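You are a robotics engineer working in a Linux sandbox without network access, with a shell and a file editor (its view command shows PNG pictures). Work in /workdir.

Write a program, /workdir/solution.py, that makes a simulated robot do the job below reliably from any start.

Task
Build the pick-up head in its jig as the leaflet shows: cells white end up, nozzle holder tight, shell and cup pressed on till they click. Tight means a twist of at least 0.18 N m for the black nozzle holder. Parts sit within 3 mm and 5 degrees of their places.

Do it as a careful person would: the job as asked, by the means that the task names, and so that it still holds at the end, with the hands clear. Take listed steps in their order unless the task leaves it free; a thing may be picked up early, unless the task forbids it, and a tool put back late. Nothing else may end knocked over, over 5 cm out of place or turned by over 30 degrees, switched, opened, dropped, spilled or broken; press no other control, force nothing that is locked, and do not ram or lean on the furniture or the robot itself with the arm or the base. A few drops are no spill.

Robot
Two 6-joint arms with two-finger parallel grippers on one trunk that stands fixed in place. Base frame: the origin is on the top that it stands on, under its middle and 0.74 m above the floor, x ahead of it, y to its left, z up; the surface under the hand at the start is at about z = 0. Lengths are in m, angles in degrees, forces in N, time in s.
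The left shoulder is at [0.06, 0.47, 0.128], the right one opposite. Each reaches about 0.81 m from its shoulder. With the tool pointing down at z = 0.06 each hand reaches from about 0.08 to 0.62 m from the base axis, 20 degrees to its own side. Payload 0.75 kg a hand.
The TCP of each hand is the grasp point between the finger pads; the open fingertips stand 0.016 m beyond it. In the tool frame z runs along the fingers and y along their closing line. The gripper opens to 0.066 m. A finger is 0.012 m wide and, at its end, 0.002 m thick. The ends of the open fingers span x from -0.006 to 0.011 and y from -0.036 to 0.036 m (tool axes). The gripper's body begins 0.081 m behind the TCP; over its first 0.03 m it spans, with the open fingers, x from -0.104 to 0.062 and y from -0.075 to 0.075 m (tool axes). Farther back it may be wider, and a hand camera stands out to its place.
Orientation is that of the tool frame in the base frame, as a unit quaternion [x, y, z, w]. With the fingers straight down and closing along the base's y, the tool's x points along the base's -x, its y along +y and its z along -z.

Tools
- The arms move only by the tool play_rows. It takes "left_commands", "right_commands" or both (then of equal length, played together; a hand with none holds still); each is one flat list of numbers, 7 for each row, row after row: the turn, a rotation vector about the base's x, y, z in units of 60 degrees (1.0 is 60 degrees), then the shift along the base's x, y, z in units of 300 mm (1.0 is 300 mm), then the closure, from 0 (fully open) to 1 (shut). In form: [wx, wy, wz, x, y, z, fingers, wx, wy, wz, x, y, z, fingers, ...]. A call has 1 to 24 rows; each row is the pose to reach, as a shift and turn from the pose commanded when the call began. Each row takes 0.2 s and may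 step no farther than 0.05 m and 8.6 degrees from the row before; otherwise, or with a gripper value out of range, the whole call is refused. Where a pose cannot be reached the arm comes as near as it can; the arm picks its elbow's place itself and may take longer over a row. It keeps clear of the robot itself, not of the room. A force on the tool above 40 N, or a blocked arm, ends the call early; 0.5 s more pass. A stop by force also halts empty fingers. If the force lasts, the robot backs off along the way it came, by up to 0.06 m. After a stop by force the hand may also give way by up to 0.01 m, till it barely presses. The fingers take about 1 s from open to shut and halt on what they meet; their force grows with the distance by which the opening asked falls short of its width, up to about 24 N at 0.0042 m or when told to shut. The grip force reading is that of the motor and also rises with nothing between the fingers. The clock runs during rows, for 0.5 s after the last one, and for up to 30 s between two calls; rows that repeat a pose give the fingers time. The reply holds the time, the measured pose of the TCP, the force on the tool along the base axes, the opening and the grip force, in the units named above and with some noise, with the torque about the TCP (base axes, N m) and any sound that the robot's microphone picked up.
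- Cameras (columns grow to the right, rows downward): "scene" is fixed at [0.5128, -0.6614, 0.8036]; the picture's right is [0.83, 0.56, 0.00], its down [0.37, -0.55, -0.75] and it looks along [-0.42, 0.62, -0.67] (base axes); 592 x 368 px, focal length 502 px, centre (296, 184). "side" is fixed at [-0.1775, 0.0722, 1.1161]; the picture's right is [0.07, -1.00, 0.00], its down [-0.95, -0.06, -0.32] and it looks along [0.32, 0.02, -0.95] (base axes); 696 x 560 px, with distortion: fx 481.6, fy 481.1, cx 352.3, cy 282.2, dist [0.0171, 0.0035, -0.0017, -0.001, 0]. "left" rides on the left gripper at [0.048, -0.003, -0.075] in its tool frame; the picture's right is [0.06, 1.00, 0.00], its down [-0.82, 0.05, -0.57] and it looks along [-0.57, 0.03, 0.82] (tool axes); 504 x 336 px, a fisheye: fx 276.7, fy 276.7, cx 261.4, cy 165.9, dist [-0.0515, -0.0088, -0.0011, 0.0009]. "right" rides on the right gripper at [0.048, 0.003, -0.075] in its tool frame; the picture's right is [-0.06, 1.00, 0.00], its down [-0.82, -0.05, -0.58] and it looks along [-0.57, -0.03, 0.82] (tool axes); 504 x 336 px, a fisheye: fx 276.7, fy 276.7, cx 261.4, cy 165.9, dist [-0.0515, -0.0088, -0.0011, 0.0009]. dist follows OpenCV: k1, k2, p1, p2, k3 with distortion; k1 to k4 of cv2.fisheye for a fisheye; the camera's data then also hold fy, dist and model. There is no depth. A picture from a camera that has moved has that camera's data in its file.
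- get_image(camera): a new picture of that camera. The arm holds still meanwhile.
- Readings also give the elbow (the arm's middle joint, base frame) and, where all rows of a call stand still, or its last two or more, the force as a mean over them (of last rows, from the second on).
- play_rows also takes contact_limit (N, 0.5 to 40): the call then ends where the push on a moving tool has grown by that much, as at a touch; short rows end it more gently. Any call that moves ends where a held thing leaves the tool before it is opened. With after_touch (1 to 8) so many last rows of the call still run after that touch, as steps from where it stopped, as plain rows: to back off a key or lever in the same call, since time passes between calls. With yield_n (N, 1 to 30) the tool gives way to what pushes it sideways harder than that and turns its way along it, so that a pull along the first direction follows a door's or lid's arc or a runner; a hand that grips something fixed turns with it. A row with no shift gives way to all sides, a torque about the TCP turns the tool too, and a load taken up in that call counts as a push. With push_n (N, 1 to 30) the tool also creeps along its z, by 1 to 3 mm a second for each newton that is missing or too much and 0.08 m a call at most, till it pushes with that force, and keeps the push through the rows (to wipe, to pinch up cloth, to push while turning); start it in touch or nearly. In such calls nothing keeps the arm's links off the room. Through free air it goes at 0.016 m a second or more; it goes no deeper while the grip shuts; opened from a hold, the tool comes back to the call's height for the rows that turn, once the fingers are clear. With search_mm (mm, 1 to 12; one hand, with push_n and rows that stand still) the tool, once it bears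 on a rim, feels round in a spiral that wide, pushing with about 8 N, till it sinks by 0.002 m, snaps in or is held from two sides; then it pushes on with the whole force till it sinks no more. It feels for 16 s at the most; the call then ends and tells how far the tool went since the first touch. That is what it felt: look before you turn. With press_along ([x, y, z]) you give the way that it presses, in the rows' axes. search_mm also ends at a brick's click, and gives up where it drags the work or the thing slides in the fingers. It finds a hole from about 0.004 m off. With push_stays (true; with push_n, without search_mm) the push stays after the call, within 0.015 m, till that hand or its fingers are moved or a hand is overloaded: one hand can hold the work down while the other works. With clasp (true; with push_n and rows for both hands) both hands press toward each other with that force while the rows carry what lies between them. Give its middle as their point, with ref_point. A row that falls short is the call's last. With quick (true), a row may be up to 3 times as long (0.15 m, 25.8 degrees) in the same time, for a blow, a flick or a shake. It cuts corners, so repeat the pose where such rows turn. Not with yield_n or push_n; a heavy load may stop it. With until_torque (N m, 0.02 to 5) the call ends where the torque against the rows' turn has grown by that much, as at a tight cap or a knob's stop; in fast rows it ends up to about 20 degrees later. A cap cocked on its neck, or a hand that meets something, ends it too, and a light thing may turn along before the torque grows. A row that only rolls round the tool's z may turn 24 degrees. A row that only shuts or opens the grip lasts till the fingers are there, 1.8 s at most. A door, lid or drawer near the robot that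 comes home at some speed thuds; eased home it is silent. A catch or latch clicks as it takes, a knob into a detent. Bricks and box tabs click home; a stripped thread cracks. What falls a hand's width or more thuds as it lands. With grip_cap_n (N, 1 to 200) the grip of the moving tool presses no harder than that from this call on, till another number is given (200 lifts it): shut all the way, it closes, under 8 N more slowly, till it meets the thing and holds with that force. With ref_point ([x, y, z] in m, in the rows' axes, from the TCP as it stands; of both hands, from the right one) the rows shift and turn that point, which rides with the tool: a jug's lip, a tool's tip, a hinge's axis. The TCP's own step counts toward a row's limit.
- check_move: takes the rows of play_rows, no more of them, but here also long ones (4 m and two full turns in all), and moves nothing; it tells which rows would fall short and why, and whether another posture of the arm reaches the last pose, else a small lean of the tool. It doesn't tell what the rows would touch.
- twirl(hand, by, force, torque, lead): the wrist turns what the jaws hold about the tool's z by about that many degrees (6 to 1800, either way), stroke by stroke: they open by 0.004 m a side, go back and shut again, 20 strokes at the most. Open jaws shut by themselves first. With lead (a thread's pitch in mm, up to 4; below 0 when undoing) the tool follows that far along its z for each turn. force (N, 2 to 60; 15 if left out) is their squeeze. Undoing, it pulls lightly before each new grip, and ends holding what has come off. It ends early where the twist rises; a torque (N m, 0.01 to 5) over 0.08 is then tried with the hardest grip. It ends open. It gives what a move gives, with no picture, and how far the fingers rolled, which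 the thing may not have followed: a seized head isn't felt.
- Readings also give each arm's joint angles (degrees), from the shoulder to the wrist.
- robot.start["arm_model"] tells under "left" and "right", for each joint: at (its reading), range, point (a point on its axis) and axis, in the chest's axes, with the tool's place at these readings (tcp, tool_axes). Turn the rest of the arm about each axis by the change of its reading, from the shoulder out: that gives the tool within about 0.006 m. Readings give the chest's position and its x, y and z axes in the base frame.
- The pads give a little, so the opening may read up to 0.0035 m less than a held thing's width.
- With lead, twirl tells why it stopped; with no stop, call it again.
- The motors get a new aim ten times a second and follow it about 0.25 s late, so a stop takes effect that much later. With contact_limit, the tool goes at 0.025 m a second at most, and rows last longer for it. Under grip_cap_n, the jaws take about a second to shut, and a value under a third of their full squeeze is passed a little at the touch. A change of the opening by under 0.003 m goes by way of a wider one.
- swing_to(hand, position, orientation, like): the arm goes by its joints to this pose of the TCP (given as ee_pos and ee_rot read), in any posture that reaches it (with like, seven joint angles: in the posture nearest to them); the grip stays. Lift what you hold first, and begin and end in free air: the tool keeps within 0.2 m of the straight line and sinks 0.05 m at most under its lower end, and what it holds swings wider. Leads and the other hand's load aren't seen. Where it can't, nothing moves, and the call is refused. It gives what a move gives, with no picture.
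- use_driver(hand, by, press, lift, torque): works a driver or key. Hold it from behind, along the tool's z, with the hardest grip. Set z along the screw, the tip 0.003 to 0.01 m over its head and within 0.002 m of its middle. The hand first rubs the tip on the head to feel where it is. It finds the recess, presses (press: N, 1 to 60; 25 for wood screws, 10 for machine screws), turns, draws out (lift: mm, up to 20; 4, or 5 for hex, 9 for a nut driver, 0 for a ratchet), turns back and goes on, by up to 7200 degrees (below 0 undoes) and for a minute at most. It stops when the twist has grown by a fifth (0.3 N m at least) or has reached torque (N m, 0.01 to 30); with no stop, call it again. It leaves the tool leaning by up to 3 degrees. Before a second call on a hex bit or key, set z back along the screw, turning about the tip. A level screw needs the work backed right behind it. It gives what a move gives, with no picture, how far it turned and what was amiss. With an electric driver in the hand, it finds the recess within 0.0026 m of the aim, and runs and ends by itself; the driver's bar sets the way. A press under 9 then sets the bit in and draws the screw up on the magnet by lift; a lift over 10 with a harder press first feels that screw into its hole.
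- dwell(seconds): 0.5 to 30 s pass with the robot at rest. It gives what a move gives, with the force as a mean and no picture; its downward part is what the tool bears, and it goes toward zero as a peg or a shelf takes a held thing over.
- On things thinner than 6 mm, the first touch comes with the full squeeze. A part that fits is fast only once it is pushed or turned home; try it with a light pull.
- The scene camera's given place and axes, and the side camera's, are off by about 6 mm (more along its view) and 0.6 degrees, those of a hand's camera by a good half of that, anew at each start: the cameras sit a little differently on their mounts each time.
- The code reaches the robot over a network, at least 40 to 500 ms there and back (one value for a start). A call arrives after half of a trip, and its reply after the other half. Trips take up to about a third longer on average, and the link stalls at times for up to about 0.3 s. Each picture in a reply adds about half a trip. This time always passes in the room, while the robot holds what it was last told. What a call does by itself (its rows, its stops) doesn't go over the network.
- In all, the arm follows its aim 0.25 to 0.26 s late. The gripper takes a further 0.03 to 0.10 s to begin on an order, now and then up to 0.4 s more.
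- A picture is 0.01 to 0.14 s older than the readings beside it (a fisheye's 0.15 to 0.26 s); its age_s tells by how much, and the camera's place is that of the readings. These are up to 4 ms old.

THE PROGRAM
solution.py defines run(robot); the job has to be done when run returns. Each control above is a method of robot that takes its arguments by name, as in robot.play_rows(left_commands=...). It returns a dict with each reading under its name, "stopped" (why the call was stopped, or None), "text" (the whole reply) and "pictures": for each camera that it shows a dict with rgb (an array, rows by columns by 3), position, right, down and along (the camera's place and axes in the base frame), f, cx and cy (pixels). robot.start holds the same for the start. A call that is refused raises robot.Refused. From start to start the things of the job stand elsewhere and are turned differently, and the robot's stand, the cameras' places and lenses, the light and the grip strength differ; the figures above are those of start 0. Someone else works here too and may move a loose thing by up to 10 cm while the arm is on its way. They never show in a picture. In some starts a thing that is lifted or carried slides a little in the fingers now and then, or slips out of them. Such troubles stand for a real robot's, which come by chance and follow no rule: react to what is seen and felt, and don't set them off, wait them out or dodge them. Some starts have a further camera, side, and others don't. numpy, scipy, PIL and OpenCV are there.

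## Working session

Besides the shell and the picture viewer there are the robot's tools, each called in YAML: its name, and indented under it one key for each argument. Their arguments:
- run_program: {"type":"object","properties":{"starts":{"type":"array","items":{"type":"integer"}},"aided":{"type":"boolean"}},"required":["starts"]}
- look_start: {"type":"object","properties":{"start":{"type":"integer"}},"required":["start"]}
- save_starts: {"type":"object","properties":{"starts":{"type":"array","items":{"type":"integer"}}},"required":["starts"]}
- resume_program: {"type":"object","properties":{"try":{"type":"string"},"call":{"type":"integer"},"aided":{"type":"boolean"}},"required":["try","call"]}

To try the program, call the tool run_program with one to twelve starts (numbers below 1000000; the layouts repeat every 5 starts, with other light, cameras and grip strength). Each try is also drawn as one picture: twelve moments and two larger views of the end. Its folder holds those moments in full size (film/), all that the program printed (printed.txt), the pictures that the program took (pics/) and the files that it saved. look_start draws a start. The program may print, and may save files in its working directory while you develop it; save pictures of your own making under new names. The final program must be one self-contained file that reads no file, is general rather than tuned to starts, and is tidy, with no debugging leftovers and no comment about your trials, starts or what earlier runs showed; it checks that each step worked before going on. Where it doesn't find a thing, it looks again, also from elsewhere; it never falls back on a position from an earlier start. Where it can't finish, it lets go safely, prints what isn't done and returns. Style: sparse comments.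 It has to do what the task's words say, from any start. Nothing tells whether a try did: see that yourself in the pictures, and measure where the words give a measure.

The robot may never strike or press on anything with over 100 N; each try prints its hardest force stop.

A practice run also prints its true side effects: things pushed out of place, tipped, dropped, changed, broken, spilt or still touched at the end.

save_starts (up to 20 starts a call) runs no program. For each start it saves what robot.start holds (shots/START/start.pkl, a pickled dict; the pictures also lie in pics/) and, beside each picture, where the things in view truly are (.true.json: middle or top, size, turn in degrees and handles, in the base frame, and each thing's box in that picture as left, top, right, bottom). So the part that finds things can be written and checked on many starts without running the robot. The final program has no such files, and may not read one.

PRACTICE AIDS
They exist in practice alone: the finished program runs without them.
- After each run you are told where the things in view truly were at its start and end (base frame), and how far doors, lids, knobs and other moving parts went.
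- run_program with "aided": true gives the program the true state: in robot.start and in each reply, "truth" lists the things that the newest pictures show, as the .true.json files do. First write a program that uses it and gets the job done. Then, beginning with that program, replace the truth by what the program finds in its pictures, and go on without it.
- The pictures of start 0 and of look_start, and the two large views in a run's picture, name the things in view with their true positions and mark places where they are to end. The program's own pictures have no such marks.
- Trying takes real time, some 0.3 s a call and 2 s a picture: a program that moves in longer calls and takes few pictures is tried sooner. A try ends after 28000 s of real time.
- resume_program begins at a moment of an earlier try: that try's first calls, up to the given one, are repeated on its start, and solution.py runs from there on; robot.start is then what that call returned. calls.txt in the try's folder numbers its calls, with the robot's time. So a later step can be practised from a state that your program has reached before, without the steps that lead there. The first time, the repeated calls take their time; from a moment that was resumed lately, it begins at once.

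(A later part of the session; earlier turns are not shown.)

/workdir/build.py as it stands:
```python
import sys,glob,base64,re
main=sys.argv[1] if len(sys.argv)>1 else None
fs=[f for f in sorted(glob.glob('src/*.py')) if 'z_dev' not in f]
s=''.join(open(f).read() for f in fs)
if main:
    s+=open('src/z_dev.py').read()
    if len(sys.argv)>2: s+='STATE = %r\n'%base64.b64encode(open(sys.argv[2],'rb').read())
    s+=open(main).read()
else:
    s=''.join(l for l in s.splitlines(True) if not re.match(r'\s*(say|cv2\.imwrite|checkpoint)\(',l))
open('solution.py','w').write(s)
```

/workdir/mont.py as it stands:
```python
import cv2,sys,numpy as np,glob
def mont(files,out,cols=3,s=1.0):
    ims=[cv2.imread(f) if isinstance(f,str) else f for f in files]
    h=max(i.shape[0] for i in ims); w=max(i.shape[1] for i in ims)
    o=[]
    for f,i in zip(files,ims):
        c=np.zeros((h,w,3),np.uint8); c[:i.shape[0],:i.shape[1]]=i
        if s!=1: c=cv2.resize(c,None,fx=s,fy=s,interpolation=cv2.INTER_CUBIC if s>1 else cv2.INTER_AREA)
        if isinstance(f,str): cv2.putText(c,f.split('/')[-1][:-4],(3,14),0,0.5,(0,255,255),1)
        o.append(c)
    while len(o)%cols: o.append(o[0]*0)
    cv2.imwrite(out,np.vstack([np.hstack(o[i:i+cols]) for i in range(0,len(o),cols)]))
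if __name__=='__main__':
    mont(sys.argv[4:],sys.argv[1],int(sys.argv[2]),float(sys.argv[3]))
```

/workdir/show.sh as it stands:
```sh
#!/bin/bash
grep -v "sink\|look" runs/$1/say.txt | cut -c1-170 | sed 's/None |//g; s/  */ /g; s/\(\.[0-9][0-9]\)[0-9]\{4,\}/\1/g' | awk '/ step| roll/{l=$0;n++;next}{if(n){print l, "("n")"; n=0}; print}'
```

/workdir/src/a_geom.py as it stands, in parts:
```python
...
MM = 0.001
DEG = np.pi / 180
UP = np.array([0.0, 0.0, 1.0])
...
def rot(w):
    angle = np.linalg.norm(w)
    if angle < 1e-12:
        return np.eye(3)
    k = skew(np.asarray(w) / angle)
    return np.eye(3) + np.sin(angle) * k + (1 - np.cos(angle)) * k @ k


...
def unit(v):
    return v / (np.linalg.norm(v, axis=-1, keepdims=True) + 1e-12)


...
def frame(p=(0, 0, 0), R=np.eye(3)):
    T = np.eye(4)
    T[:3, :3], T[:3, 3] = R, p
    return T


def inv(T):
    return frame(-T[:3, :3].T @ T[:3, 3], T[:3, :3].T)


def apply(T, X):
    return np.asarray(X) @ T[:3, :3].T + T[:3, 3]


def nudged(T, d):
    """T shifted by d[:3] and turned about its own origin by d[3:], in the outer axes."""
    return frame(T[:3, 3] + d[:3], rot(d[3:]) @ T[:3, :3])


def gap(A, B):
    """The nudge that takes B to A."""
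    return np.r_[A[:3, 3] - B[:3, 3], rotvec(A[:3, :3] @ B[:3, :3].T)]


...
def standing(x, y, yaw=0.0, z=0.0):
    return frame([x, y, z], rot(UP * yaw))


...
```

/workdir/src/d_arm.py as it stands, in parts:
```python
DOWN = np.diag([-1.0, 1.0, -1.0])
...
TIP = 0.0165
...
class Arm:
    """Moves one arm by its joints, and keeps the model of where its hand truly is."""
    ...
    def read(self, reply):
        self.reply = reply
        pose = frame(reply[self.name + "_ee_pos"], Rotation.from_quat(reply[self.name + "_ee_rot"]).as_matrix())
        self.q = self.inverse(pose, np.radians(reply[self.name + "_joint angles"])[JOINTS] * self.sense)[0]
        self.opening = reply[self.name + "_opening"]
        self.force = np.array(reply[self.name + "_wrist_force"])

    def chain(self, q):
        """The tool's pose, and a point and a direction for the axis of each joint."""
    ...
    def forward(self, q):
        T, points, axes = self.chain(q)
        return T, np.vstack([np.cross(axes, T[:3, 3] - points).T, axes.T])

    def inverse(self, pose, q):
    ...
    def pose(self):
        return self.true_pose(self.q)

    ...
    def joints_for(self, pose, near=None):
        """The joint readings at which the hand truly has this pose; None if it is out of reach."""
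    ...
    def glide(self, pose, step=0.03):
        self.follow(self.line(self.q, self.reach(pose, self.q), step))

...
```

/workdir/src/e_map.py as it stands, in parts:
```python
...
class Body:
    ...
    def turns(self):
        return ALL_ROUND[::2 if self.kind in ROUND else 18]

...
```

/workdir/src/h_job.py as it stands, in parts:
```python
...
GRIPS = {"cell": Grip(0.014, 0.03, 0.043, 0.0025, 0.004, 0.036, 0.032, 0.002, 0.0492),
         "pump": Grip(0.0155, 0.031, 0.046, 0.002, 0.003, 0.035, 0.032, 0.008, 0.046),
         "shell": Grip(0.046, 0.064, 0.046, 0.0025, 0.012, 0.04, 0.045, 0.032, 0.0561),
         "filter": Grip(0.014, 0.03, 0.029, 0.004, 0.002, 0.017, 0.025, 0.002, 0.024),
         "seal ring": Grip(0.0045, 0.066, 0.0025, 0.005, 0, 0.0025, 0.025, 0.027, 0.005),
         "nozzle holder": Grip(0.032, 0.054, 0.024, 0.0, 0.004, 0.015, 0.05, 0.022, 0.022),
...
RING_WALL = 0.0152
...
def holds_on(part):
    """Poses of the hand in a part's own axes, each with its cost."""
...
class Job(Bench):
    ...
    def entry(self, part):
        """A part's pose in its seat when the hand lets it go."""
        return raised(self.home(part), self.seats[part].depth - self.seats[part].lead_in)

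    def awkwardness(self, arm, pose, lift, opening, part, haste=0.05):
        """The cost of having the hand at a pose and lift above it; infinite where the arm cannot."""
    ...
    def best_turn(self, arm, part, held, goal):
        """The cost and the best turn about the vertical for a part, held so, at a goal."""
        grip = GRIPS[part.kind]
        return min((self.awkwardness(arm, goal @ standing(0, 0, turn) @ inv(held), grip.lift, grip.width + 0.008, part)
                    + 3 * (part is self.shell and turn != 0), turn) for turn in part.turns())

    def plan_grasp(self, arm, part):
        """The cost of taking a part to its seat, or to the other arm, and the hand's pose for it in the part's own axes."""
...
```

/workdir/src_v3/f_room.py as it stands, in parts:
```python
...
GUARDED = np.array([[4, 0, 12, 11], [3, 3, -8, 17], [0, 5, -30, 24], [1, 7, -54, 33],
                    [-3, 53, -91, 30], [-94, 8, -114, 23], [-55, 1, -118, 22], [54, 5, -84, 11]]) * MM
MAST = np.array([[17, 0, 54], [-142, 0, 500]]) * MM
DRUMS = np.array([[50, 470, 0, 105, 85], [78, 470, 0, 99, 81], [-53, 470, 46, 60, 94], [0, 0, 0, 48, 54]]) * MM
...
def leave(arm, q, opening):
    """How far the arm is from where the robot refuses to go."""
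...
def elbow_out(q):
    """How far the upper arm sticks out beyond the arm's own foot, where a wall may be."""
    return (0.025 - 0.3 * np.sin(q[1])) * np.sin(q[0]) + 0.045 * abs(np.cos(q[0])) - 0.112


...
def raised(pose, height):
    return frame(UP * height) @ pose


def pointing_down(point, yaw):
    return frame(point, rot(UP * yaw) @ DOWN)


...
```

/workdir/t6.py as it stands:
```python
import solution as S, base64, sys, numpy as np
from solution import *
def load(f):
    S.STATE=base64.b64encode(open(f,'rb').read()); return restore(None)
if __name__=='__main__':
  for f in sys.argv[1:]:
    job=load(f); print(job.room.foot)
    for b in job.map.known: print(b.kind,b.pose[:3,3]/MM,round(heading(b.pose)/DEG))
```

```bash
cd /workdir && grep -h "^pick\|^insert\|^push\|^strokes" runs/044_start4/say.txt | head -12; cat > t27.py <<'E'
from t6 import *
S.say=lambda *a:None
def ring_hold(lean):
    grip=GRIPS['seal ring']
    point = np.array([grip.ahead, RING_WALL, TIP + 0.003 * abs(np.tan(lean))])
    return frame([0, 0, grip.height], rot([0, lean, 0]) @ DOWN) @ frame(-point)
for f in sys.argv[1:]:
  job=load(f); print(f); part=job.ring; grip=GRIPS[part.kind]
  for arm in job.arms:
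    for lean in (0,3,-3,6,-6,12,-12,20,-20):
        hold=ring_hold(lean*DEG)
        c=[job.awkwardness(arm,part.pose@standing(0,0,t)@hold,grip.lift,grip.opening,part) for t in part.turns()]
        c2=[job.awkwardness(arm,part.pose@standing(0,0,t)@hold,grip.lift,0.012,part) for t in part.turns()]
        print(arm.name,lean,'pick %.2f (narrow %.2f)'%(min(c),min(c2)),'seat %.2f'%job.best_turn(arm,part,inv(hold),job.entry(part))[0])
E
python3 t27.py runs/044_start4/state_5.pkl runs/044_start7/state_5.pkl runs/044_start3/state_5.pkl
```

```text
pick cell right 0.01 lean 0.0 yaw 80.226373150298
insert cell 0.02
push cell 0.10308608315002268 right 96.09852056429534 overhang 0.0008821478305491782 0.0029658829049489313
pick cell right 0.75 lean 11.999999999999986 yaw 110.2199193024133
insert cell 0.08
pick pump right 1.06 lean 0.0 yaw 30.256560035119804
insert pump 1.72
push pump 0.39817813174916084 right 184.55546094052565 overhang 0.0006627861426687414 0.003422867486220539
pick shell right 0.4 lean 6.000000000000026 yaw 96.13463560652639
insert shell 0.0
pick filter right 0.93 lean 0.0 yaw 60.18119991954529
insert filter 0.59
runs/044_start4/state_5.pkl
left 0 pick 0.07 (narrow 0.02) seat inf
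left 3 pick 0.07 (narrow 0.02) seat inf
left -3 pick 0.02 (narrow 0.02) seat inf
left 6 pick 0.20 (narrow 0.07) seat inf
left -6 pick 0.02 (narrow 0.02) seat inf
left 12 pick 0.18 (narrow 0.07) seat 1.38
left -12 pick 0.03 (narrow 0.03) seat inf
left 20 pick 0.17 (narrow 0.08) seat 0.71
left -20 pick 0.00 (narrow 0.00) seat 0.00
right 0 pick inf (narrow inf) seat 0.00
right 3 pick inf (narrow inf) seat 0.00
right -3 pick inf (narrow inf) seat 0.00
right 6 pick inf (narrow inf) seat 0.01
right -6 pick inf (narrow inf) seat 0.00
right 12 pick inf (narrow inf) seat 0.01
right -12 pick inf (narrow inf) seat 0.00
right 20 pick inf (narrow inf) seat 0.01
right -20 pick inf (narrow inf) seat 0.00
runs/044_start7/state_5.pkl
left 0 pick 0.26 (narrow 0.22) seat 0.00
left 3 pick 0.53 (narrow 0.39) seat 0.00
left -3 pick 0.11 (narrow 0.08) seat 0.00
left 6 pick 0.76 (narrow 0.43) seat 0.00
left -6 pick 0.07 (narrow 0.07) seat 0.01
left 12 pick 0.59 (narrow 0.27) seat 0.00
left -12 pick 3.59 (narrow 1.19) seat 0.01
left 20 pick 0.61 (narrow 0.19) seat 0.00
left -20 pick 0.77 (narrow 0.38) seat 0.01
right 0 pick 0.02 (narrow 0.02) seat inf
right 3 pick 0.01 (narrow 0.01) seat inf
right -3 pick 0.02 (narrow 0.02) seat inf
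right 6 pick 0.02 (narrow 0.01) seat inf
right -6 pick 0.01 (narrow 0.01) seat inf
right 12 pick 0.10 (narrow 0.02) seat inf
right -12 pick 0.01 (narrow 0.01) seat inf
right 20 pick 0.11 (narrow 0.06) seat inf
right -20 pick 0.01 (narrow 0.01) seat inf
runs/044_start3/state_5.pkl
left 0 pick 1.50 (narrow 0.47) seat 0.01
left 3 pick 0.98 (narrow 0.98) seat 0.01
left -3 pick 0.55 (narrow 0.47) seat 0.02
left 6 pick 0.74 (narrow 0.74) seat 0.01
left -6 pick 0.16 (narrow 0.16) seat 0.03
left 12 pick 0.44 (narrow 0.44) seat 0.01
left -12 pick 0.04 (narrow 0.04) seat 0.03
left 20 pick 0.25 (narrow 0.25) seat 0.01
left -20 pick 0.84 (narrow 0.21) seat 0.02
right 0 pick 0.02 (narrow 0.02) seat inf
right 3 pick 0.02 (narrow 0.02) seat inf
right -3 pick 0.02 (narrow 0.02) seat inf
right 6 pick 0.02 (narrow 0.02) seat 0.61
right -6 pick 0.01 (narrow 0.01) seat inf
right 12 pick 0.02 (narrow 0.02) seat 0.26
right -12 pick 0.00 (narrow 0.00) seat 0.00
right 20 pick 0.07 (narrow 0.04) seat 0.24
right -20 pick 0.01 (narrow 0.01) seat 0.00
```

```bash
cd /workdir && cat > t31.py <<'E'
from t6 import *
S.say=lambda *a:None
job=load('runs/044_start4/state_5.pkl'); part=job.ring; grip=GRIPS[part.kind]
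part.place=part.pose=standing(0.15,0.03); part.taken=True
for arm in job.arms:
    print(arm.name, job.plan_grasp(arm,part)[0], arm.caution)
    hold=next(holds_on(part))[1]
    print(np.array([job.awkwardness(arm,part.pose@standing(0,0,t)@hold,grip.lift,grip.opening,part) for t in part.turns()]))
    print(job.best_turn(arm,part,inv(hold),job.entry(part)))
E
python3 t31.py; grep -n "look\|pick" runs/044_start4/say.txt | awk '/seal/{p=1} p' | sed -n '18,34p' | cut -c1-200
```

```text
left 7.002587330409992 0.0
[0.11 0.14 0.18 0.23 0.3  0.38 0.48 0.61 0.76 0.94  inf  inf 0.9  0.72 0.56 0.44 0.34 0.26 0.2  0.15 0.11 0.08 0.06 0.04 0.03 0.02 0.01 0.   0.01 0.02 0.14 0.03 0.04 0.06 0.07 0.09]
(inf, np.float64(0.0))
right 20.7431112759688 0.0
[inf inf inf inf inf inf inf inf inf inf inf inf inf inf inf inf inf inf inf inf inf inf inf inf inf inf inf inf inf inf inf inf inf inf inf inf]
(np.float64(0.0029220228411193172), np.float64(4.71238898038469))
165: look35 c161 [ 0.01 -0.11 -0.14 -0.01  0.04 -0.01] pump:0.53 rack:0.95 jig:0.86 nozz:0.86 held [ 3.41  0.25 44.96] [-0.97 -0.31]
168: look36 c164 [-2.3  -1.07  0.33 -0.14  0.18 -0.04] pump:0.65 rack:0.96 jig:0.90 end :0.61 shel:0.83 cell:0.73 cell:0.55 cup:0.00 held [ 3.45  0.35 44.88] [-0.89 -0.53]
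169: look37 c166 [ 0.03  0.64  0.12  0.14  0.01 -0.08] pump:0.55 rack:0.97 jig:0.86 end :0.66 shel:0.74 cell:0.48 cup:0.00 held [ 3.41  0.38 44.83] [-0.79 -0.61]
170: look38 c168 [ 0.09 -0.08  0.13 -0.   -0.03  0.01] pump:0.71 jig:0.84 rack:0.90 end :0.70 shel:0.00 held [ 3.07  0.43 44.61] [-0.09 -0.68]
174: look39 c171 [ 0.06  0.2   0.06 -0.03 -0.01  0.01] pump:0.74 jig:0.86 rack:0.96 end :0.71 shel:0.00 cell:1.00 held [ 3.08  0.45 44.56] [-0.05 -0.71]
191: look40 c190 [-0.01 -0.13  0.06  0.24  0.08  0.06] rack:0.82 jig:0.95 end :0.37 shel:0.00 nozz:0.94 seal:0.78 cell:0.76 cell:0.75 
196: look41 c193 [ 1.5   0.84  0.28  0.23 -0.34  0.02] jig:0.89 rack:0.99 end :0.74 seal:0.71 pump:0.66 cell:0.71 cell:0.64 filt:0.92 
215: look42 c214 [-0.11  0.12 -0.3  -0.16  0.06  0.12] rack:0.99 jig:0.87 end :0.50 nozz:0.87 seal:0.14 cell:0.84 cell:0.78 cup:0.00 
219:pick shell right 0.4 lean 6.000000000000026 yaw 96.13463560652639
221: look43 c216 [-0.72  0.01  0.55 -0.16  0.2  -0.06] rack:0.97 jig:0.94 shel:0.79 end :0.00 nozz:0.81 pump:0.62 cell:0.77 cell:0.62 
223: look44 c218 [ 0.01 -0.06  0.14 -0.02  0.04  0.01] rack:0.95 jig:0.91 shel:0.78 end :0.83 nozz:0.95 pump:0.65 cell:0.80 cell:0.57 
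229: look45 c223 [-0.05  0.05  0.18 -0.04 -0.04 -0.06] rack:0.94 jig:0.92 shel:0.74 end :0.55 nozz:1.00 pump:0.35 
238: look46 c231 [-0.15 -0.16 -0.27  0.04  0.03  0.11] shel:0.78 rack:0.98 jig:0.95 end :0.81 nozz:0.94 pump:0.57 cell:0.80 cell:0.58 held [ 6.87 -0.09 45.7 ] [-6.05  0.04]
241: look47 c233 [ 0.77  0.17 -0.29  0.25 -0.19 -0.08] shel:0.68 jig:0.91 rack:0.88 end :0.81 seal:0.58 cell:0.53 filt:1.00 cup:0.00 held [ 6.8  -0.07 45.75] [-6.11  0.02]
242: look48 c235 [ 0.02  0.03  0.14  0.02 -0.08  0.  ] shel:0.68 jig:0.80 rack:0.92 seal:0.51 filt:0.87 cup:0.00 held [ 6.8  -0.01 45.76] [-6.14 -0.02]
243: look49 c237 [-0.24 -0.01 -0.25 -0.    0.11 -0.04] shel:0.75 jig:0.78 rack:0.94 seal:0.38 filt:0.86 cup:0.00 held [ 6.84  0.01 45.74] [-6.16 -0.03]
247: look50 c240 [ 0.19  0.09  0.13 -0.   -0.1   0.06] shel:0.76 jig:0.79 rack:0.94 seal:0.38 filt:0.70 cup:0.00 held [ 6.89  0.01 45.72] [-6.19 -0.02]
```

```bash
cd /workdir && cat >> t31.py <<'E'
arm=job.arms[1]
print(arm.offsets/DEG, arm.shift/MM, arm.shoulder)
for t in part.turns()[::4]:
    T=part.pose@standing(0,0,t)@hold
    lo=arm.joints_for(T); hi=arm.joints_for(raised(T,0.025))
    print(t/DEG, None if lo is None else (lo/DEG, elbow_out(lo), leave(arm,lo,0.066)), None if hi is None else (hi/DEG))
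for a in job.arms:
  print(a.name, a.offsets/DEG)
  for z in (0.0,0.03,0.06,0.1,0.14,0.2):
    for r in np.arange(0.7,0.3,-0.005):
        T=pointing_down(np.array([a.shoulder[0]+0.15*r,a.shoulder[1]-a.side*r*0.989,z]),0)
        q=a.joints_for(T)
        if q is not None: print(z,round(r,3),q/DEG); break
E
python3 t31.py | tail -26
```

```text
[inf inf inf inf inf inf inf inf inf inf inf inf inf inf inf inf inf inf inf inf inf inf inf inf inf inf inf inf inf inf inf inf inf inf inf inf]
(np.float64(0.0029220228411193172), np.float64(4.71238898038469))
[-0.15 -0.03 -0.09  1.4   2.45  1.37] [-0.24 -0.9   0.21] [ 0.06 -0.47  0.13]
0.0 (array([-78.74,  35.08,  78.88,  -1.52,  63.95, -80.26]), np.float64(0.04135030183794543), np.float64(0.061970441798470374)) [-78.74  33.17  77.13  -1.52  67.61 -80.27]
40.0 (array([-77.94,  36.67,  76.  ,  -1.5 ,  65.27, -39.47]), np.float64(0.04815278702201346), np.float64(0.07096887674514288)) [-77.94  34.82  74.21  -1.5   68.91 -39.48]
80.0 (array([-77.95,  38.82,  72.06,  -1.47,  67.06,   0.5 ]), np.float64(0.05686347914104016), np.float64(0.055434767795877485)) [-77.95  37.06  70.21  -1.47  70.68   0.5 ]
119.99999999999999 (array([-78.73,  40.54,  68.9 ,  -1.44,  68.5 ,  39.71]), np.float64(0.06350065646997265), np.float64(0.04950845566899266)) [-78.73  38.85  66.98  -1.44  72.1   39.7 ]
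160.0 (array([-79.91,  40.97,  68.1 ,  -1.43,  68.83,  78.52]), np.float64(0.06491729581089252), np.float64(0.057113840529910045)) [-79.91  39.3   66.17  -1.43  72.44  78.52]
200.0 (array([-80.97,  39.88,  70.11,  -1.44,  67.88, 117.47]), np.float64(0.06035986391135757), np.float64(0.021381653030310546)) [-80.97  38.17  68.21  -1.44  71.49 117.46]
239.99999999999997 (array([-81.44,  37.85,  73.85,  -1.47,  66.16, 157.01]), np.float64(0.05198679309527772), np.float64(0.03959910921819426)) [-81.44  36.05  72.02  -1.47  69.78 157.  ]
280.0 (array([ -81.07,   35.83,   77.51,   -1.5 ,   64.51, -162.61]), np.float64(0.043780115347879914), np.float64(0.02083535953546689)) [ -81.07   33.95   75.75   -1.5    68.15 -162.61]
320.0 (array([ -80.  ,   34.75,   79.47,   -1.52,   63.66, -121.52]), np.float64(0.03959746229397752), np.float64(0.03716114722650628)) [ -80.     32.83   77.73   -1.52   67.32 -121.53]
left [-0.01 -0.73 -0.04  1.78 -0.65  1.01]
0.0 0.595 [81.46 65.24 26.29 -1.91 90.12 80.34]
0.03 0.59 [81.46 61.9  27.17 -1.91 92.58 80.33]
0.06 0.585 [81.46 59.64 25.87 -1.91 96.13 80.32]
0.1 0.575 [ 81.46  56.01  25.26  -1.91 100.37  80.32]
0.14 0.56 [ 81.46  50.89  27.38  -1.91 103.38  80.31]
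0.2 0.535 [ 81.47  45.58  25.57  -1.92 110.5   80.3 ]
right [-0.15 -0.03 -0.09  1.4   2.45  1.37]
0.0 0.595 [-81.19  64.62  26.22  -1.53  87.06 -82.76]
0.03 0.59 [-81.19  61.27  27.12  -1.53  89.51 -82.77]
0.06 0.585 [-81.19  59.01  25.83  -1.53  93.06 -82.77]
0.1 0.575 [-81.19  55.37  25.24  -1.53  97.29 -82.78]
0.14 0.56 [-81.19  50.24  27.39  -1.53 100.28 -82.79]
0.2 0.535 [-81.19  44.91  25.61  -1.53 107.38 -82.8 ]
```

```bash
cd /workdir && grep -n -A3 "def elbow_out" src_v*/*.py; grep -n "elbow_out\|sense" src/*.py src_v1/*.py | cut -c1-200; python3 - <<'E'
import pickle,numpy as np
s=pickle.load(open('shots/4/start.pkl','rb'))
for h in ('left','right'): print(h,s['arm_model'][h]['axis'],s['arm_model'][h]['at'],s['arm_model'][h]['range'])
E
ls shots/4/pics shots/2/pics
```

```text
src_v1/f_room.py:72:def elbow_out(q):
src_v1/f_room.py-73-    """How far the upper arm sticks out beyond the arm's own foot, where a wall may be."""
src_v1/f_room.py-74-    return (0.025 - 0.3 * np.sin(q[1])) * np.sin(q[0]) + 0.045 * abs(np.cos(q[0])) - 0.112
src_v1/f_room.py-75-
--
src_v2/f_room.py:72:def elbow_out(q):
src_v2/f_room.py-73-    """How far the upper arm sticks out beyond the arm's own foot, where a wall may be."""
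src_v2/f_room.py-74-    return (0.025 - 0.3 * np.sin(q[1])) * np.sin(q[0]) + 0.045 * abs(np.cos(q[0])) - 0.112
src_v2/f_room.py-75-
--
src_v3/f_room.py:97:def elbow_out(q):
src_v3/f_room.py-98-    """How far the upper arm sticks out beyond the arm's own foot, where a wall may be."""
src_v3/f_room.py-99-    return (0.025 - 0.3 * np.sin(q[1])) * np.sin(q[0]) + 0.045 * abs(np.cos(q[0])) - 0.112
src_v3/f_room.py-100-
src/d_arm.py:27:        self.sense = np.array([self.side, 1, 1, self.side, 1, self.side])
src/d_arm.py:28:        self.home = np.radians(model["at"])[JOINTS] * self.sense
src/d_arm.py:30:        self.axes = unit(np.array(model["axis"])[JOINTS]) * self.sense[:, None]
src/d_arm.py:46:        self.q = self.inverse(pose, np.radians(reply[self.name + "_joint angles"])[JOINTS] * self.sense)[0]
src/f_room.py:97:def elbow_out(q):
src/f_room.py:119:        if q is not None and elbow_out(q) < 0:
src/h_job.py:64:        if high is None or any(elbow_out(q) > 0 or leave(arm, q, opening) < arm.caution for q in (low, high)):
src_v1/d_arm.py:27:        self.sense = np.array([self.side, 1, 1, self.side, 1, self.side])
src_v1/d_arm.py:28:        self.home = np.radians(model["at"])[JOINTS] * self.sense
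src_v1/d_arm.py:30:        self.axes = unit(np.array(model["axis"])[JOINTS]) * self.sense[:, None]
src_v1/d_arm.py:45:        self.q = self.inverse(pose, np.radians(reply[self.name + "_joint angles"])[JOINTS] * self.sense)[0]
src_v1/f_room.py:72:def elbow_out(q):
src_v1/f_room.py:94:        if q is None or elbow_out(q) < 0:
src_v1/h_job.py:39:        if high is None or max(elbow_out(low), elbow_out(high)) > 0:
left [[0.0, 0.0, -1.0], [-0.0019, 1.0, 0.0], [0.0, 0.0, 0.0], [-0.0019, 1.0, 0.0], [-0.9998, -0.0019, -0.0205], [-0.0019, 1.0, -0.0006], [0.0157, 0.0006, 0.9999]] [-0.11, -3.95, 0.0, 92.78, 0.03, 92.07, -0.16] [[-175.0, 175.0], [-104.0, 70.0], [0.0, 0.0], [2.0, 178.0], [-175.0, 175.0], [-105.0, 126.0], [-175.0, 175.0]]
right [[0.0, 0.0, 1.0], [-0.3474, 0.9377, 0.0], [0.0, 0.0, 0.0], [-0.3474, 0.9377, 0.0], [0.9372, 0.3472, 0.0336], [-0.3475, 0.9377, 0.0014], [-0.0126, -0.0032, -0.9999]] [20.33, -13.16, 0.0, 101.24, 0.08, 92.67, 20.25] [[-175.0, 175.0], [-104.0, 70.0], [0.0, 0.0], [2.0, 178.0], [-175.0, 175.0], [-105.0, 126.0], [-175.0, 175.0]]
shots/2/pics:
000_left.json
000_left.png
000_left.true.json
000_right.json
000_right.png
000_right.true.json
000_scene.json
000_scene.png
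000_scene.true.json
000_side.json
000_side.png
000_side.true.json

shots/4/pics:
000_left.json
000_left.png
000_left.true.json
000_right.json
000_right.png
000_right.true.json
000_scene.json
000_scene.png
000_scene.true.json
000_side.json
000_side.png
000_side.true.json
```

```bash
cd /workdir && python3 mont.py v/m.png 2 1 shots/2/pics/000_scene.png shots/4/pics/000_scene.png shots/2/pics/000_side.png shots/4/pics/000_side.png
```

```text
(no output)
```

View /workdir/v/m.png

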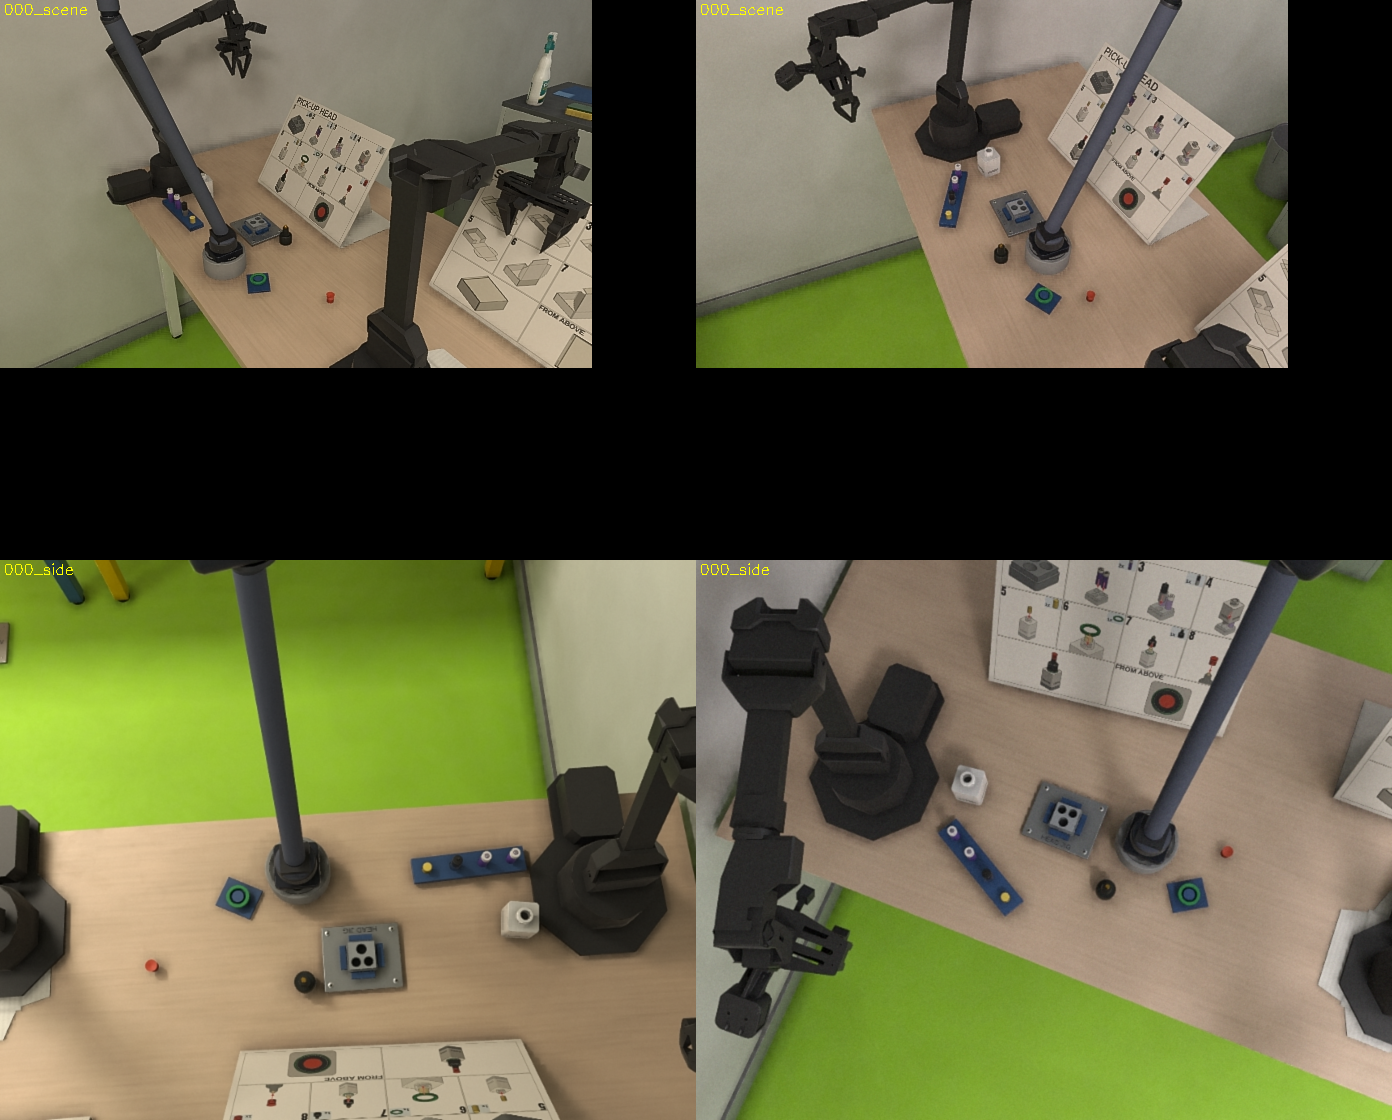

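```bash
cd /workdir && python3 - <<'E'
import pickle,sys,re,numpy as np
np.set_printoptions(suppress=True,linewidth=200)
st,log=pickle.load(open(f'runs/044_start2/log.pkl','rb'))
for i,(n,k,o) in list(enumerate(log))[278:300]:
    if n=='play_rows':
        r=np.array(k['left_commands']).reshape(-1,7)
        print(i,len(r),(r[0,3:6]*300).round(1),(r[-1,3:6]*300).round(1),(r[-1,:3]*60).round(1),np.round(o['left_ee_pos'],3),np.round(o['left_joint angles']),'short' in o['text'])
    else: print(i,n)
E
./show.sh 044_start2 | awk '/checkpoint 5/{p=1} p' | head -30
```

```text
278 3 [ 0.   0.1 -1. ] [ 0.   0.3 -2. ] [-0.1  0.  -0.1] [ 0.03  -0.089  0.031] [95. 55.  0. 39. -5. 91.  6.] False
279 3 [ 0.   0.  -0.4] [ 0.   0.1 -0.8] [-0.2  0.  -0.1] [ 0.03  -0.089  0.031] [95. 55.  0. 39. -5. 91.  6.] False
280 3 [ 0.   0.  -0.4] [ 0.   0.1 -0.7] [-0.2  0.  -0.1] [ 0.03  -0.089  0.031] [95. 55.  0. 39. -5. 91.  6.] False
281 3 [ 0.   0.2 -0.3] [ 0.   0.3 -0.6] [-0.1  0.   0. ] [ 0.03  -0.088  0.028] [95. 55.  0. 40. -5. 91.  6.] False
282 3 [ 0.1 -0.3 -0.2] [ 0.1 -0.6 -0.3] [-0.3  0.  -0. ] [ 0.03  -0.088  0.028] [95. 55.  0. 40. -5. 91.  6.] False
283 3 [ 0.1 -0.3 -0.2] [ 0.1 -0.6 -0.3] [-0.3  0.  -0. ] [ 0.03  -0.088  0.025] [95. 55.  0. 41. -5. 90.  5.] False
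284 3 [ 0.1 -0.2 -0.2] [ 0.2 -0.5 -0.3] [-0.1  0.1  0.1] [ 0.03  -0.089  0.025] [95. 55.  0. 41. -5. 90.  6.] False
285 3 [0. 0. 0.] [0. 0. 0.] [0. 0. 0.] [ 0.031 -0.089  0.025] [95. 55.  0. 41. -5. 90.  6.] False
286 8 [ 0.4  1.7 29.9] [ 0.4  2.9 51.3] [ 2.3 -0.3  1.2] [ 0.03  -0.088  0.083] [ 95.  57.   0.  25.  -5. 104.   5.] False
287 get_image
288 11 [ 0.   5.7 36.1] [120.9 188.7  73.6] [ 1.6  0.4 20. ] [ 0.031 -0.083  0.106] [ 95.  60.   0.  16.  -5. 112.   5.] True
289 dwell
290 10 [ 0.2  7.5 25.6] [117.2  22.   22.3] [  4.2   2.4 -28.8] [ 0.03  -0.078  0.109] [ 95.  60.   0.  15.  -5. 114.   5.] True
291 dwell
292 10 [ 0.3  9.8 20. ] [117.2  19.5  14. ] [  3.9   2.5 -29. ] [ 0.031 -0.072  0.12 ] [ 95.  58.   0.  16.  -6. 115.   6.] True
293 dwell
294 10 [ 0.5 11.5 24.8] [117.   14.6   3.8] [  2.9   2.8 -29.5] [ 0.031 -0.064  0.136] [ 95.  58.   0.  14.  -5. 119.   6.] True
295 dwell
296 10 [ 0.6 12.3 19.7] [117.1   3.6 -24.3] [  2.7   3.3 -30.3] [ 0.15  -0.058  0.112] [ 83.  49.   0.  35.  -8. 104. -35.] False
297 get_image
298 6 [ 2.4 10.9 13. ] [ -4.7   1.6 -11.9] [-0.5  0.3 -1. ] [ 0.146 -0.058  0.097] [ 83.  48.   0.  40.  -7. 100. -35.] False
299 get_image
== checkpoint 5 call 255 t None
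pick seal ring left 0.29 lean 0.0 yaw 270.14
 route 3 [np.float64(8.55), np.float64(3.69), 0.3] 17
 route 1 [0.3] 3
 held 0.0055 31.7 [ 5.24 15.2 17.87] [-0.06 0. ]
insert seal ring 0.01
 route 1 [0.3] 9
TROUBLE the left arm fell short call 289
set down seal ring 1.29 [150. -90. 0.] 1.0
 route 1 [0.3] 8
TROUBLE the left arm fell short call 291
set down seal ring 1.29 [150. -90. 0.] 1.0
 route 1 [0.3] 8
TROUBLE the left arm fell short call 293
set down seal ring 1.29 [150. -90. 0.] 1.0
 route 1 [0.3] 8
TROUBLE the left arm fell short call 295
set down seal ring 1.29 [150. -90. 0.] 1.0
 route 1 [0.3] 8
 step [-0.2 -0.15 0.36] [ 0.3 -4.1 3.7]  (3)
pick seal ring left 0.01 lean 0.0 yaw 239.46
 route 1 [0.3] 3
pick seal ring left 0.02 lean 0.0 yaw 238.30
 route 1 [0.3] 4
 route 1 [0.3] 4
 held 0.0055 31.9 [ 4.98 15.2 19.04] [-0.07 -0. ]
insert seal ring 0.01
 route 1 [0.3] 7
 step [-0.46 -0.45 -0.99] [ 0.3 -0.6 4.6]  (6)
 route 1 [0.3] 3
```

```bash
cd /workdir && cat > t32.py <<'E'
from t6 import *
import pickle
run,h,a,b=sys.argv[1],sys.argv[2],int(sys.argv[3]),int(sys.argv[4])
st,log=pickle.load(open(f'runs/{run}/log.pkl','rb'))
job=load(f'runs/{run}/state_0.pkl'); arm=job.arms[h=='right']
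for i,(n,k,o) in enumerate(log[:b]):
    if n=='swing_to' and k['hand']==h: aim=frame(k['position'],Rotation.from_quat(k['orientation']).as_matrix())
    if n=='play_rows' and h+'_commands' in k:
        r=np.array(k[h+'_commands']).reshape(-1,7)[-1]
        aim=nudged(aim,np.r_[r[3:6]*.3,r[:3]*60*DEG])
        if i>=a:
            arm.read(o); qa=arm.inverse(aim,arm.q)[0]
            print(i,len(k[h+'_commands'])//7,'pos',np.round(o[h+'_ee_pos'],3)*1000,'aim-pos',gap(aim,arm.forward(arm.q)[0])[:3]/MM,'q',(arm.q/DEG).round(0),'dq',(qa-arm.q)/DEG,arm.force,'SHORT' if 'short' in o['text'] else '')
E
python3 t32.py 044_start2 left 254 290
```

```text
255 18 pos [ 33. -89.  96.] aim-pos [ 1.36 -2.3   9.76] q [ 94.  57.  24.  -5. 105.   5.] dq [-0.21  1.85 -5.62  0.06  2.98 -0.32] [ 0.3  6.  -0.1] 
257 8 pos [ 38. -88.  46.] aim-pos [ 0.51 -3.29 26.  ] q [94. 54. 38. -5. 94.  5.] dq [-0.16 -1.83 -1.58  0.22  1.27 -0.27] [ -1.2 -15.3   0.3] 
259 4 pos [ 38. -89.  38.] aim-pos [ 2.06 -2.3  20.22] q [94. 54. 40. -5. 92.  5.] dq [-0.3  -2.   -0.13  0.21  0.3  -0.31] [ -1.1 -12.1  -0.2] 
260 3 pos [ 41. -86.  24.] aim-pos [ 1.21 -5.1  24.75] q [94. 54. 43. -5. 89.  5.] dq [-0.23 -1.77 -1.48  0.19  1.02 -0.49] [ -1.4 -13.9  -0.9] 
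261 3 pos [ 41. -86.  24.] aim-pos [ 1.43 -5.9  24.06] q [94. 54. 42. -5. 89.  5.] dq [-0.22 -1.59 -1.68  0.11  0.93 -0.46] [-0.8 -4.9 -0.6] 
262 3 pos [ 41. -87.  26.] aim-pos [ 1.03 -4.9  22.06] q [94. 54. 42. -5. 90.  5.] dq [-0.24 -1.68 -1.14  0.28  0.62 -0.45] [-0.1  3.6 -2.4] 
263 6 pos [ 41. -88.  61.] aim-pos [ 1.02 -4.52 28.99] q [94. 54. 35. -5. 96.  5.] dq [-0.21 -1.96 -1.93  0.2   1.02 -0.07] [-0.6 -0.9 -3.1] 
265 4 pos [ 31. -86.  43.] aim-pos [-1.97 -3.59  8.51] q [95. 55. 37. -5. 94.  6.] dq [ 0.13 -0.07 -1.57  0.1   0.58 -0.07] [0.6 5.1 1.1] 
267 3 pos [ 30. -88.  39.] aim-pos [-1.96 -3.22  9.75] q [95. 55. 38. -5. 93.  6.] dq [ 0.18 -0.37 -1.22 -0.03  0.49 -0.2 ] [-0.4 -4.7  1.2] 
268 3 pos [ 30. -88.  38.] aim-pos [-2.17 -3.71  8.22] q [95. 55. 38. -5. 93.  6.] dq [ 0.24 -0.84 -0.04 -0.15 -0.69 -0.3 ] [ 0.2 -5.   1.9] 
269 3 pos [ 30. -88.  38.] aim-pos [-2.42 -4.27  6.84] q [95. 55. 38. -5. 93.  6.] dq [ 0.3  -1.18  0.86 -0.26 -1.66 -0.39] [ 0.5 -4.4  1.3] 
270 3 pos [ 30. -88.  38.] aim-pos [-2.67 -5.08  5.6 ] q [95. 55. 38. -5. 93.  6.] dq [ 0.31 -1.42  1.53 -0.22 -2.53 -0.54] [ 0.1 -3.8  1.7] 
271 3 pos [ 30. -87.  38.] aim-pos [-2.91 -5.89  4.52] q [95. 55. 38. -5. 93.  6.] dq [ 0.33 -1.65  2.18 -0.25 -3.36 -0.69] [-0.1 -2.5  0.5] 
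272 3 pos [ 30. -87.  38.] aim-pos [-3.05 -6.75  3.47] q [95. 55. 38. -5. 93.  6.] dq [ 0.35 -1.86  2.77 -0.27 -4.17 -0.85] [-0.5 -2.4  0.7] 
273 3 pos [ 30. -88.  34.] aim-pos [-3.42 -6.88  5.79] q [95. 55. 39. -5. 92.  6.] dq [ 0.41 -2.08  2.75 -0.34 -4.11 -0.88] [-0.7 -8.   0.3] 
275 3 pos [ 30. -88.  34.] aim-pos [-3.34 -7.35  3.14] q [95. 55. 39. -5. 92.  6.] dq [ 0.38 -2.32  3.71 -0.31 -5.2  -1.05] [-1.5 -7.8  0.6] 
276 3 pos [ 30. -88.  34.] aim-pos [-3.1  -7.79  1.28] q [95. 55. 39. -5. 92.  6.] dq [ 0.35 -2.52  4.45 -0.3  -6.08 -1.08] [ 0.5  1.7 -0.5] 
277 3 pos [ 30. -89.  33.] aim-pos [-3.14 -7.02 -0.45] q [95. 55. 39. -5. 92.  6.] dq [ 0.36 -2.61  4.96 -0.32 -6.42 -1.  ] [-0.3 -7.5  1.5] 
278 3 pos [ 30. -89.  31.] aim-pos [-3.11 -7.13 -0.62] q [95. 55. 39. -5. 91.  6.] dq [ 0.36 -2.84  5.42 -0.33 -6.9  -1.03] [ 0.1 -6.4  1.2] 
279 3 pos [ 30. -89.  31.] aim-pos [-3.08 -7.07 -1.29] q [95. 55. 39. -5. 91.  6.] dq [ 0.36 -3.03  5.93 -0.34 -7.38 -1.07] [-1.1 -5.   0.4] 
280 3 pos [ 30. -89.  31.] aim-pos [-3.04 -6.61 -1.79] q [95. 55. 40. -5. 91.  6.] dq [ 0.35 -3.16  6.27 -0.32 -7.6  -0.96] [-0.6 -6.2  1.3] 
281 3 pos [ 30. -88.  28.] aim-pos [-2.91 -7.8   1.  ] q [95. 55. 40. -5. 91.  6.] dq [ 0.33 -3.27  5.93 -0.35 -7.54 -0.99] [ -0.8 -10.2   0.8] 
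282 3 pos [ 30. -88.  28.] aim-pos [-2.8  -8.39  0.7 ] q [95. 55. 40. -5. 91.  6.] dq [ 0.32 -3.37  6.18 -0.36 -7.95 -0.99] [-1.1 -8.1  0.4] 
283 3 pos [ 30. -88.  25.] aim-pos [-2.59 -8.78  3.1 ] q [95. 55. 41. -5. 90.  5.] dq [ 0.26 -3.31  5.61 -0.26 -7.46 -0.78] [-1.3 -8.1 -0.4] 
284 3 pos [ 30. -89.  25.] aim-pos [-2.41 -8.35  2.8 ] q [95. 55. 41. -5. 90.  6.] dq [ 0.25 -3.29  5.64 -0.27 -7.38 -0.9 ] [ -0.8 -11.6   2.3] 
285 3 pos [ 31. -89.  25.] aim-pos [-3.51 -8.25  2.8 ] q [95. 55. 41. -5. 90.  6.] dq [ 0.36 -3.3   5.67 -0.26 -7.39 -0.88] [-0.3 -4.  -0.7] 
286 8 pos [ 30. -88.  83.] aim-pos [-2.6  -6.57 -3.77] q [ 95.  57.  25.  -5. 104.   5.] dq [ 0.33 -4.44  9.12 -0.22 -8.72 -0.72] [ 1.5 12.8 -1.2] 
288 11 pos [ 31. -83. 106.] aim-pos [117.98 177.28  46.58] q [ 95.  59.  17.  -5. 111.   5.] dq [-15.59 -49.4   75.33   0.41 -28.59   4.62] [0.3 2.2 0. ] SHORT
```

```bash
cd /workdir && cat x_probe.py; grep -l bound.pkl *.py; cat > t33.py <<'E'
from t6 import *
import pickle
def parts(arm,q,opening):
    tool, joints, _ = arm.chain(q)
    balls = GUARDED + np.outer(np.arange(len(GUARDED)) < 4, [0, opening / 2, 0, 0])
    forearm = np.linspace(joints[2], apply(tool, -0.214 * UP), 12)
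    X = np.vstack([apply(tool, balls[:, :3]), apply(tool, balls[:, :3] * [1, -1, 1]), forearm]) * [1, arm.side, 1]
    x, y, z = X.T[..., None]
    side = np.hypot((abs(x - DRUMS[:, 0]) - DRUMS[:, 2]).clip(0), y - DRUMS[:, 1]) - DRUMS[:, 3]
    drums = np.hypot(side.clip(0), (z - DRUMS[:, 4]).clip(0)) + np.maximum(side, z - DRUMS[:, 4]).clip(None, 0)
    mast = np.linalg.norm(np.cross(X - MAST[0], unit(MAST[1] - MAST[0])), axis=1) - 0.017
    r=np.r_[balls[:, 3], balls[:, 3], np.full(len(forearm), 0.033)]
    return ((drums.min(1)-r)/MM).round(),((mast-r)/MM).round()
for run,i in (('044_start7',285),('044_start12',304),('044_start17',269),('044_start17',310),('044_start2',283)):
    st,log=pickle.load(open(f'runs/{run}/log.pkl','rb'))
    job=load(f'runs/{run}/state_0.pkl'); arm=job.arms[0]; arm.read(log[i][2])
    print(run,i,leave(arm,arm.q,arm.opening)); print(*parts(arm,arm.q,arm.opening),sep='\n')
E
python3 t33.py
```

```text
def run(robot):
    rng = np.random.default_rng(5)
    arms = [Arm(robot, 'left'), Arm(robot, 'right')]; out = []
    for a in arms: a.glide(pointing_down([0.28, 0.38 * a.side, 0.28], -30 * a.side * DEG))
    for opening in (0.0, 0.03):
        for a in arms: a.grip(opening)
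        n0 = len(out)
        while len(out) < n0 + 650:
            arm = arms[rng.integers(2)]; kind = int(rng.random() < 0.3); m = np.array([1, arm.side, 1])
            if kind == 0:
                az = rng.uniform(-160, -20) * DEG; d = np.array([np.cos(az), np.sin(az), 0]); z = rng.uniform(0.02, 0.11)
                b = np.array([0.06, 0.47, z]) + d * rng.uniform(0.06, 0.1); a = b + d * 0.16
                if rng.random() < 0.25: b = np.array([0.06, 0.47, 0.02]) + d * rng.uniform(0.08, 0.14); a = b + UP * 0.15
            else:
                az = rng.uniform(-70, 150) * DEG; d = np.array([np.cos(az), np.sin(az), 0]); z = rng.uniform(0.02, 0.15)
                b = np.array([-0.02 + rng.normal() * .02, rng.uniform(-0.12, 0.04), z]); a = np.array([0, 0, z + rng.uniform(0, .05)]) + d * 0.19
            a, b = a * m, b * m
            axis = unit(np.cross(UP, (a + b) / 2 - arm.shoulder))
            R = rot(axis * (rng.uniform(-45, 15) if kind else rng.uniform(0, 45)) * DEG) @ rot(np.cross(axis, UP) * rng.normal() * 8 * DEG) @ rot(UP * rng.uniform(-np.pi, np.pi)) @ DOWN
            A, B = frame(a, R), frame(b, R)
            qa = arm.joints_for(A)
            if qa is None or abs(qa[5]) > 130 * DEG: continue
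            poses = [arm.forward(arm.q + (qa - arm.q) * t)[0] for t in (.33, .66, 1)] + [B]
            try: text = robot.check_move(**{arm.name + '_commands': np.ravel([np.r_[d[3:] / (60 * DEG), d[:3] / 0.3, arm.closure] for d in (gap(T, arm.aim) for T in poses)]).tolist()})['text']
            except robot.Refused as e: text = 'refused ' + str(e)
            out.append((arm.name, kind, qa, A, B, arm.opening, text))
    pickle.dump((robot.start, out), open('probes.pkl', 'wb'))
t13.py
t14.py
t15.py
t16.py
t21.py
044_start7 285 0.01720985005641322
[ 33.  30.  28.  30.  78. 147. 120.  59.  29.  24.  22.  24.  57. 145. 120.  58. 210. 204. 190. 179. 172. 167. 166. 165. 164. 163. 165. 170.]
[ 57.  54.  53.  47.  80. 155. 117.  24.  56.  53.  50.  42.  54. 153. 117.  19. 162. 136. 111.  87.  64.  43.  26.  17.  19.  30.  48.  69.]
044_start12 304 0.018040862135785762
[ 31.  28.  27.  29.  77. 146. 119.  59.  27.  23.  21.  22.  56. 144. 119.  58. 210. 203. 189. 178. 171. 166. 165. 164. 163. 162. 164. 169.]
[ 55.  53.  52.  46.  79. 155. 117.  24.  54.  51.  49.  41.  54. 152. 117.  19. 162. 136. 111.  87.  64.  43.  27.  18.  20.  31.  49.  70.]
044_start17 269 0.01975470524873528
[ 32.  29.  29.  33.  81. 150. 124.  64.  28.  24.  23.  27.  62. 148. 124.  63. 209. 200. 188. 177. 171. 167. 166. 166. 166. 166. 169. 175.]
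[ 56.  54.  53.  48.  80. 157. 119.  25.  55.  52.  51.  43.  56. 155. 119.  20. 161. 135. 110.  86.  63.  43.  28.  20.  22.  34.  52.  73.]
044_start17 310 0.011484539254247292
[ 34.  30.  28.  28.  63. 150. 124.  54.  38.  35.  34.  34.  79. 152. 125.  54. 196. 181. 169. 160. 155. 153. 154. 155. 156. 157. 162. 170.]
[ 61.  56.  54.  47.  59. 159. 124.  27.  67.  65.  63.  57.  88. 162. 125.  33. 150. 124.  99.  74.  51.  31.  17.  11.  18.  33.  54.  77.]
044_start2 283 0.014660458678471877
[ 32.  29.  26.  24.  70. 141. 113.  48.  27.  23.  20.  17.  49. 139. 113.  47. 209. 198. 184. 172. 164. 159. 157. 156. 154. 153. 154. 159.]
[ 55.  53.  52.  46.  77. 155. 117.  22.  55.  52.  49.  42.  56. 153. 117.  17. 159. 134. 108.  84.  61.  40.  23.  15.  17.  29.  48.  69.]
```

```bash
cd /workdir && ls runs/*/probes.pkl; cat t21.py | head -60; head -30 t13.py
```

```text
runs/037_start0/probes.pkl
runs/037_start2/probes.pkl
runs/037_start4/probes.pkl
runs/039_start2/probes.pkl
runs/040_start0/probes.pkl
from t6 import *
import pickle
job=load('runs/035_start2/state_1.pkl')
D=pickle.load(open('bound.pkl','rb'))
cl=np.array([leave(job.arms[d[0]=='right'],np.array(d[3]),d[2]) for d in D])/MM; B=np.array([d[5] for d in D])==1
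print(np.percentile(cl[B],[0,1,5,25,50,75,95,99,100]),np.percentile(cl[~B],[0,1,5,25]), B.sum(), (~B).sum())
print(job.arms[0].chain(job.arms[0].q)[1], job.arms[0].reply['left_elbow'])
import pickle,re,collections,numpy as np
from solution import *
class R:
    def __init__(s,st): s.start=st
    def swing_to(s,**k): return s.start
D=[];cnt=collections.Counter()
for s in ('037_start4','037_start2','037_start0','040_start0'):
    start,out=pickle.load(open(f'runs/{s}/probes.pkl','rb'))
    arms={n:Arm(R(start),n) for n in ('left','right')}
    for name,kind,qa,A,B,c,text in out:
        m=re.search(r'\(row (\d): ([^;]*); short by ([\d.]+) m',text); arm=arms[name]; c=c if '040' in s else 0.066
        cnt[(kind,m and (m[1],m[2]))]+=1
        if m and m[1]=='4' and 'body' in m[2]:
            d=B[:3,3]-A[:3,3]; T=frame(B[:3,3]-unit(d)*float(m[3]),B[:3,:3]); q=qa
            for t in (.3,.6,1): q,ok=arm.inverse(frame(A[:3,3]+t*(T-A)[:3,3],B[:3,:3]),q)
            if ok: D.append((name,kind,c,q,T,1,unit(d)))
        elif not m and 'every' in text:
            q=qa
            for t in (.3,.6,1): q,ok=arm.inverse(frame(A[:3,3]+t*(B-A)[:3,3],B[:3,:3]),q)
            if ok: D.append((name,kind,c,q,B,0,None))
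for k,v in sorted(cnt.items(),key=str): print(k,v)
pickle.dump(D,open('bound.pkl','wb'))
```

```bash
cd /workdir && cat > x_probe2.py <<'E'
def run(robot):
    rng = np.random.default_rng(6)
    arms = [Arm(robot, 'left'), Arm(robot, 'right')]; out = []
    for a in arms: a.glide(pointing_down([0.28, 0.38 * a.side, 0.28], -30 * a.side * DEG))
    for a in arms: a.grip(0.03)
    while len(out) < 700:
        arm = arms[rng.integers(2)]; m = np.array([1, arm.side, 1])
        y, z = rng.uniform(-0.2, 0.06), rng.uniform(0.02, 0.2)
        a, b = np.array([0.16, y, z]), np.array([-0.08, y, z])
        if rng.random() < 0.25: a, b = np.array([-0.25, abs(y) / 2 - 0.02, z]), np.array([0.0, abs(y) / 2 - 0.02, z])
        a, b = a * m, b * m
        axis = unit(np.cross(UP, (a + b) / 2 - arm.shoulder))
        R = rot(axis * rng.uniform(-45, 10) * DEG) @ rot(np.cross(axis, UP) * rng.normal() * 8 * DEG) @ rot(UP * rng.uniform(-np.pi, np.pi)) @ DOWN
        A, B = frame(a, R), frame(b, R)
        qa = arm.joints_for(A)
        if qa is None or abs(qa[5]) > 130 * DEG or arm.joints_for(B) is None: continue
        poses = [arm.forward(arm.q + (qa - arm.q) * t)[0] for t in (.33, .66, 1)] + [B]
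        try: text = robot.check_move(**{arm.name + '_commands': np.ravel([np.r_[d[3:] / (60 * DEG), d[:3] / 0.3, arm.closure] for d in (gap(T, arm.aim) for T in poses)]).tolist()})['text']
        except robot.Refused as e: text = 'refused ' + str(e)
        out.append((arm.name, 2, qa, A, B, arm.opening, text))
    pickle.dump((robot.start, out), open('probes.pkl', 'wb'))
E
python3 build.py x_probe2.py
```

```text
(no output)
```

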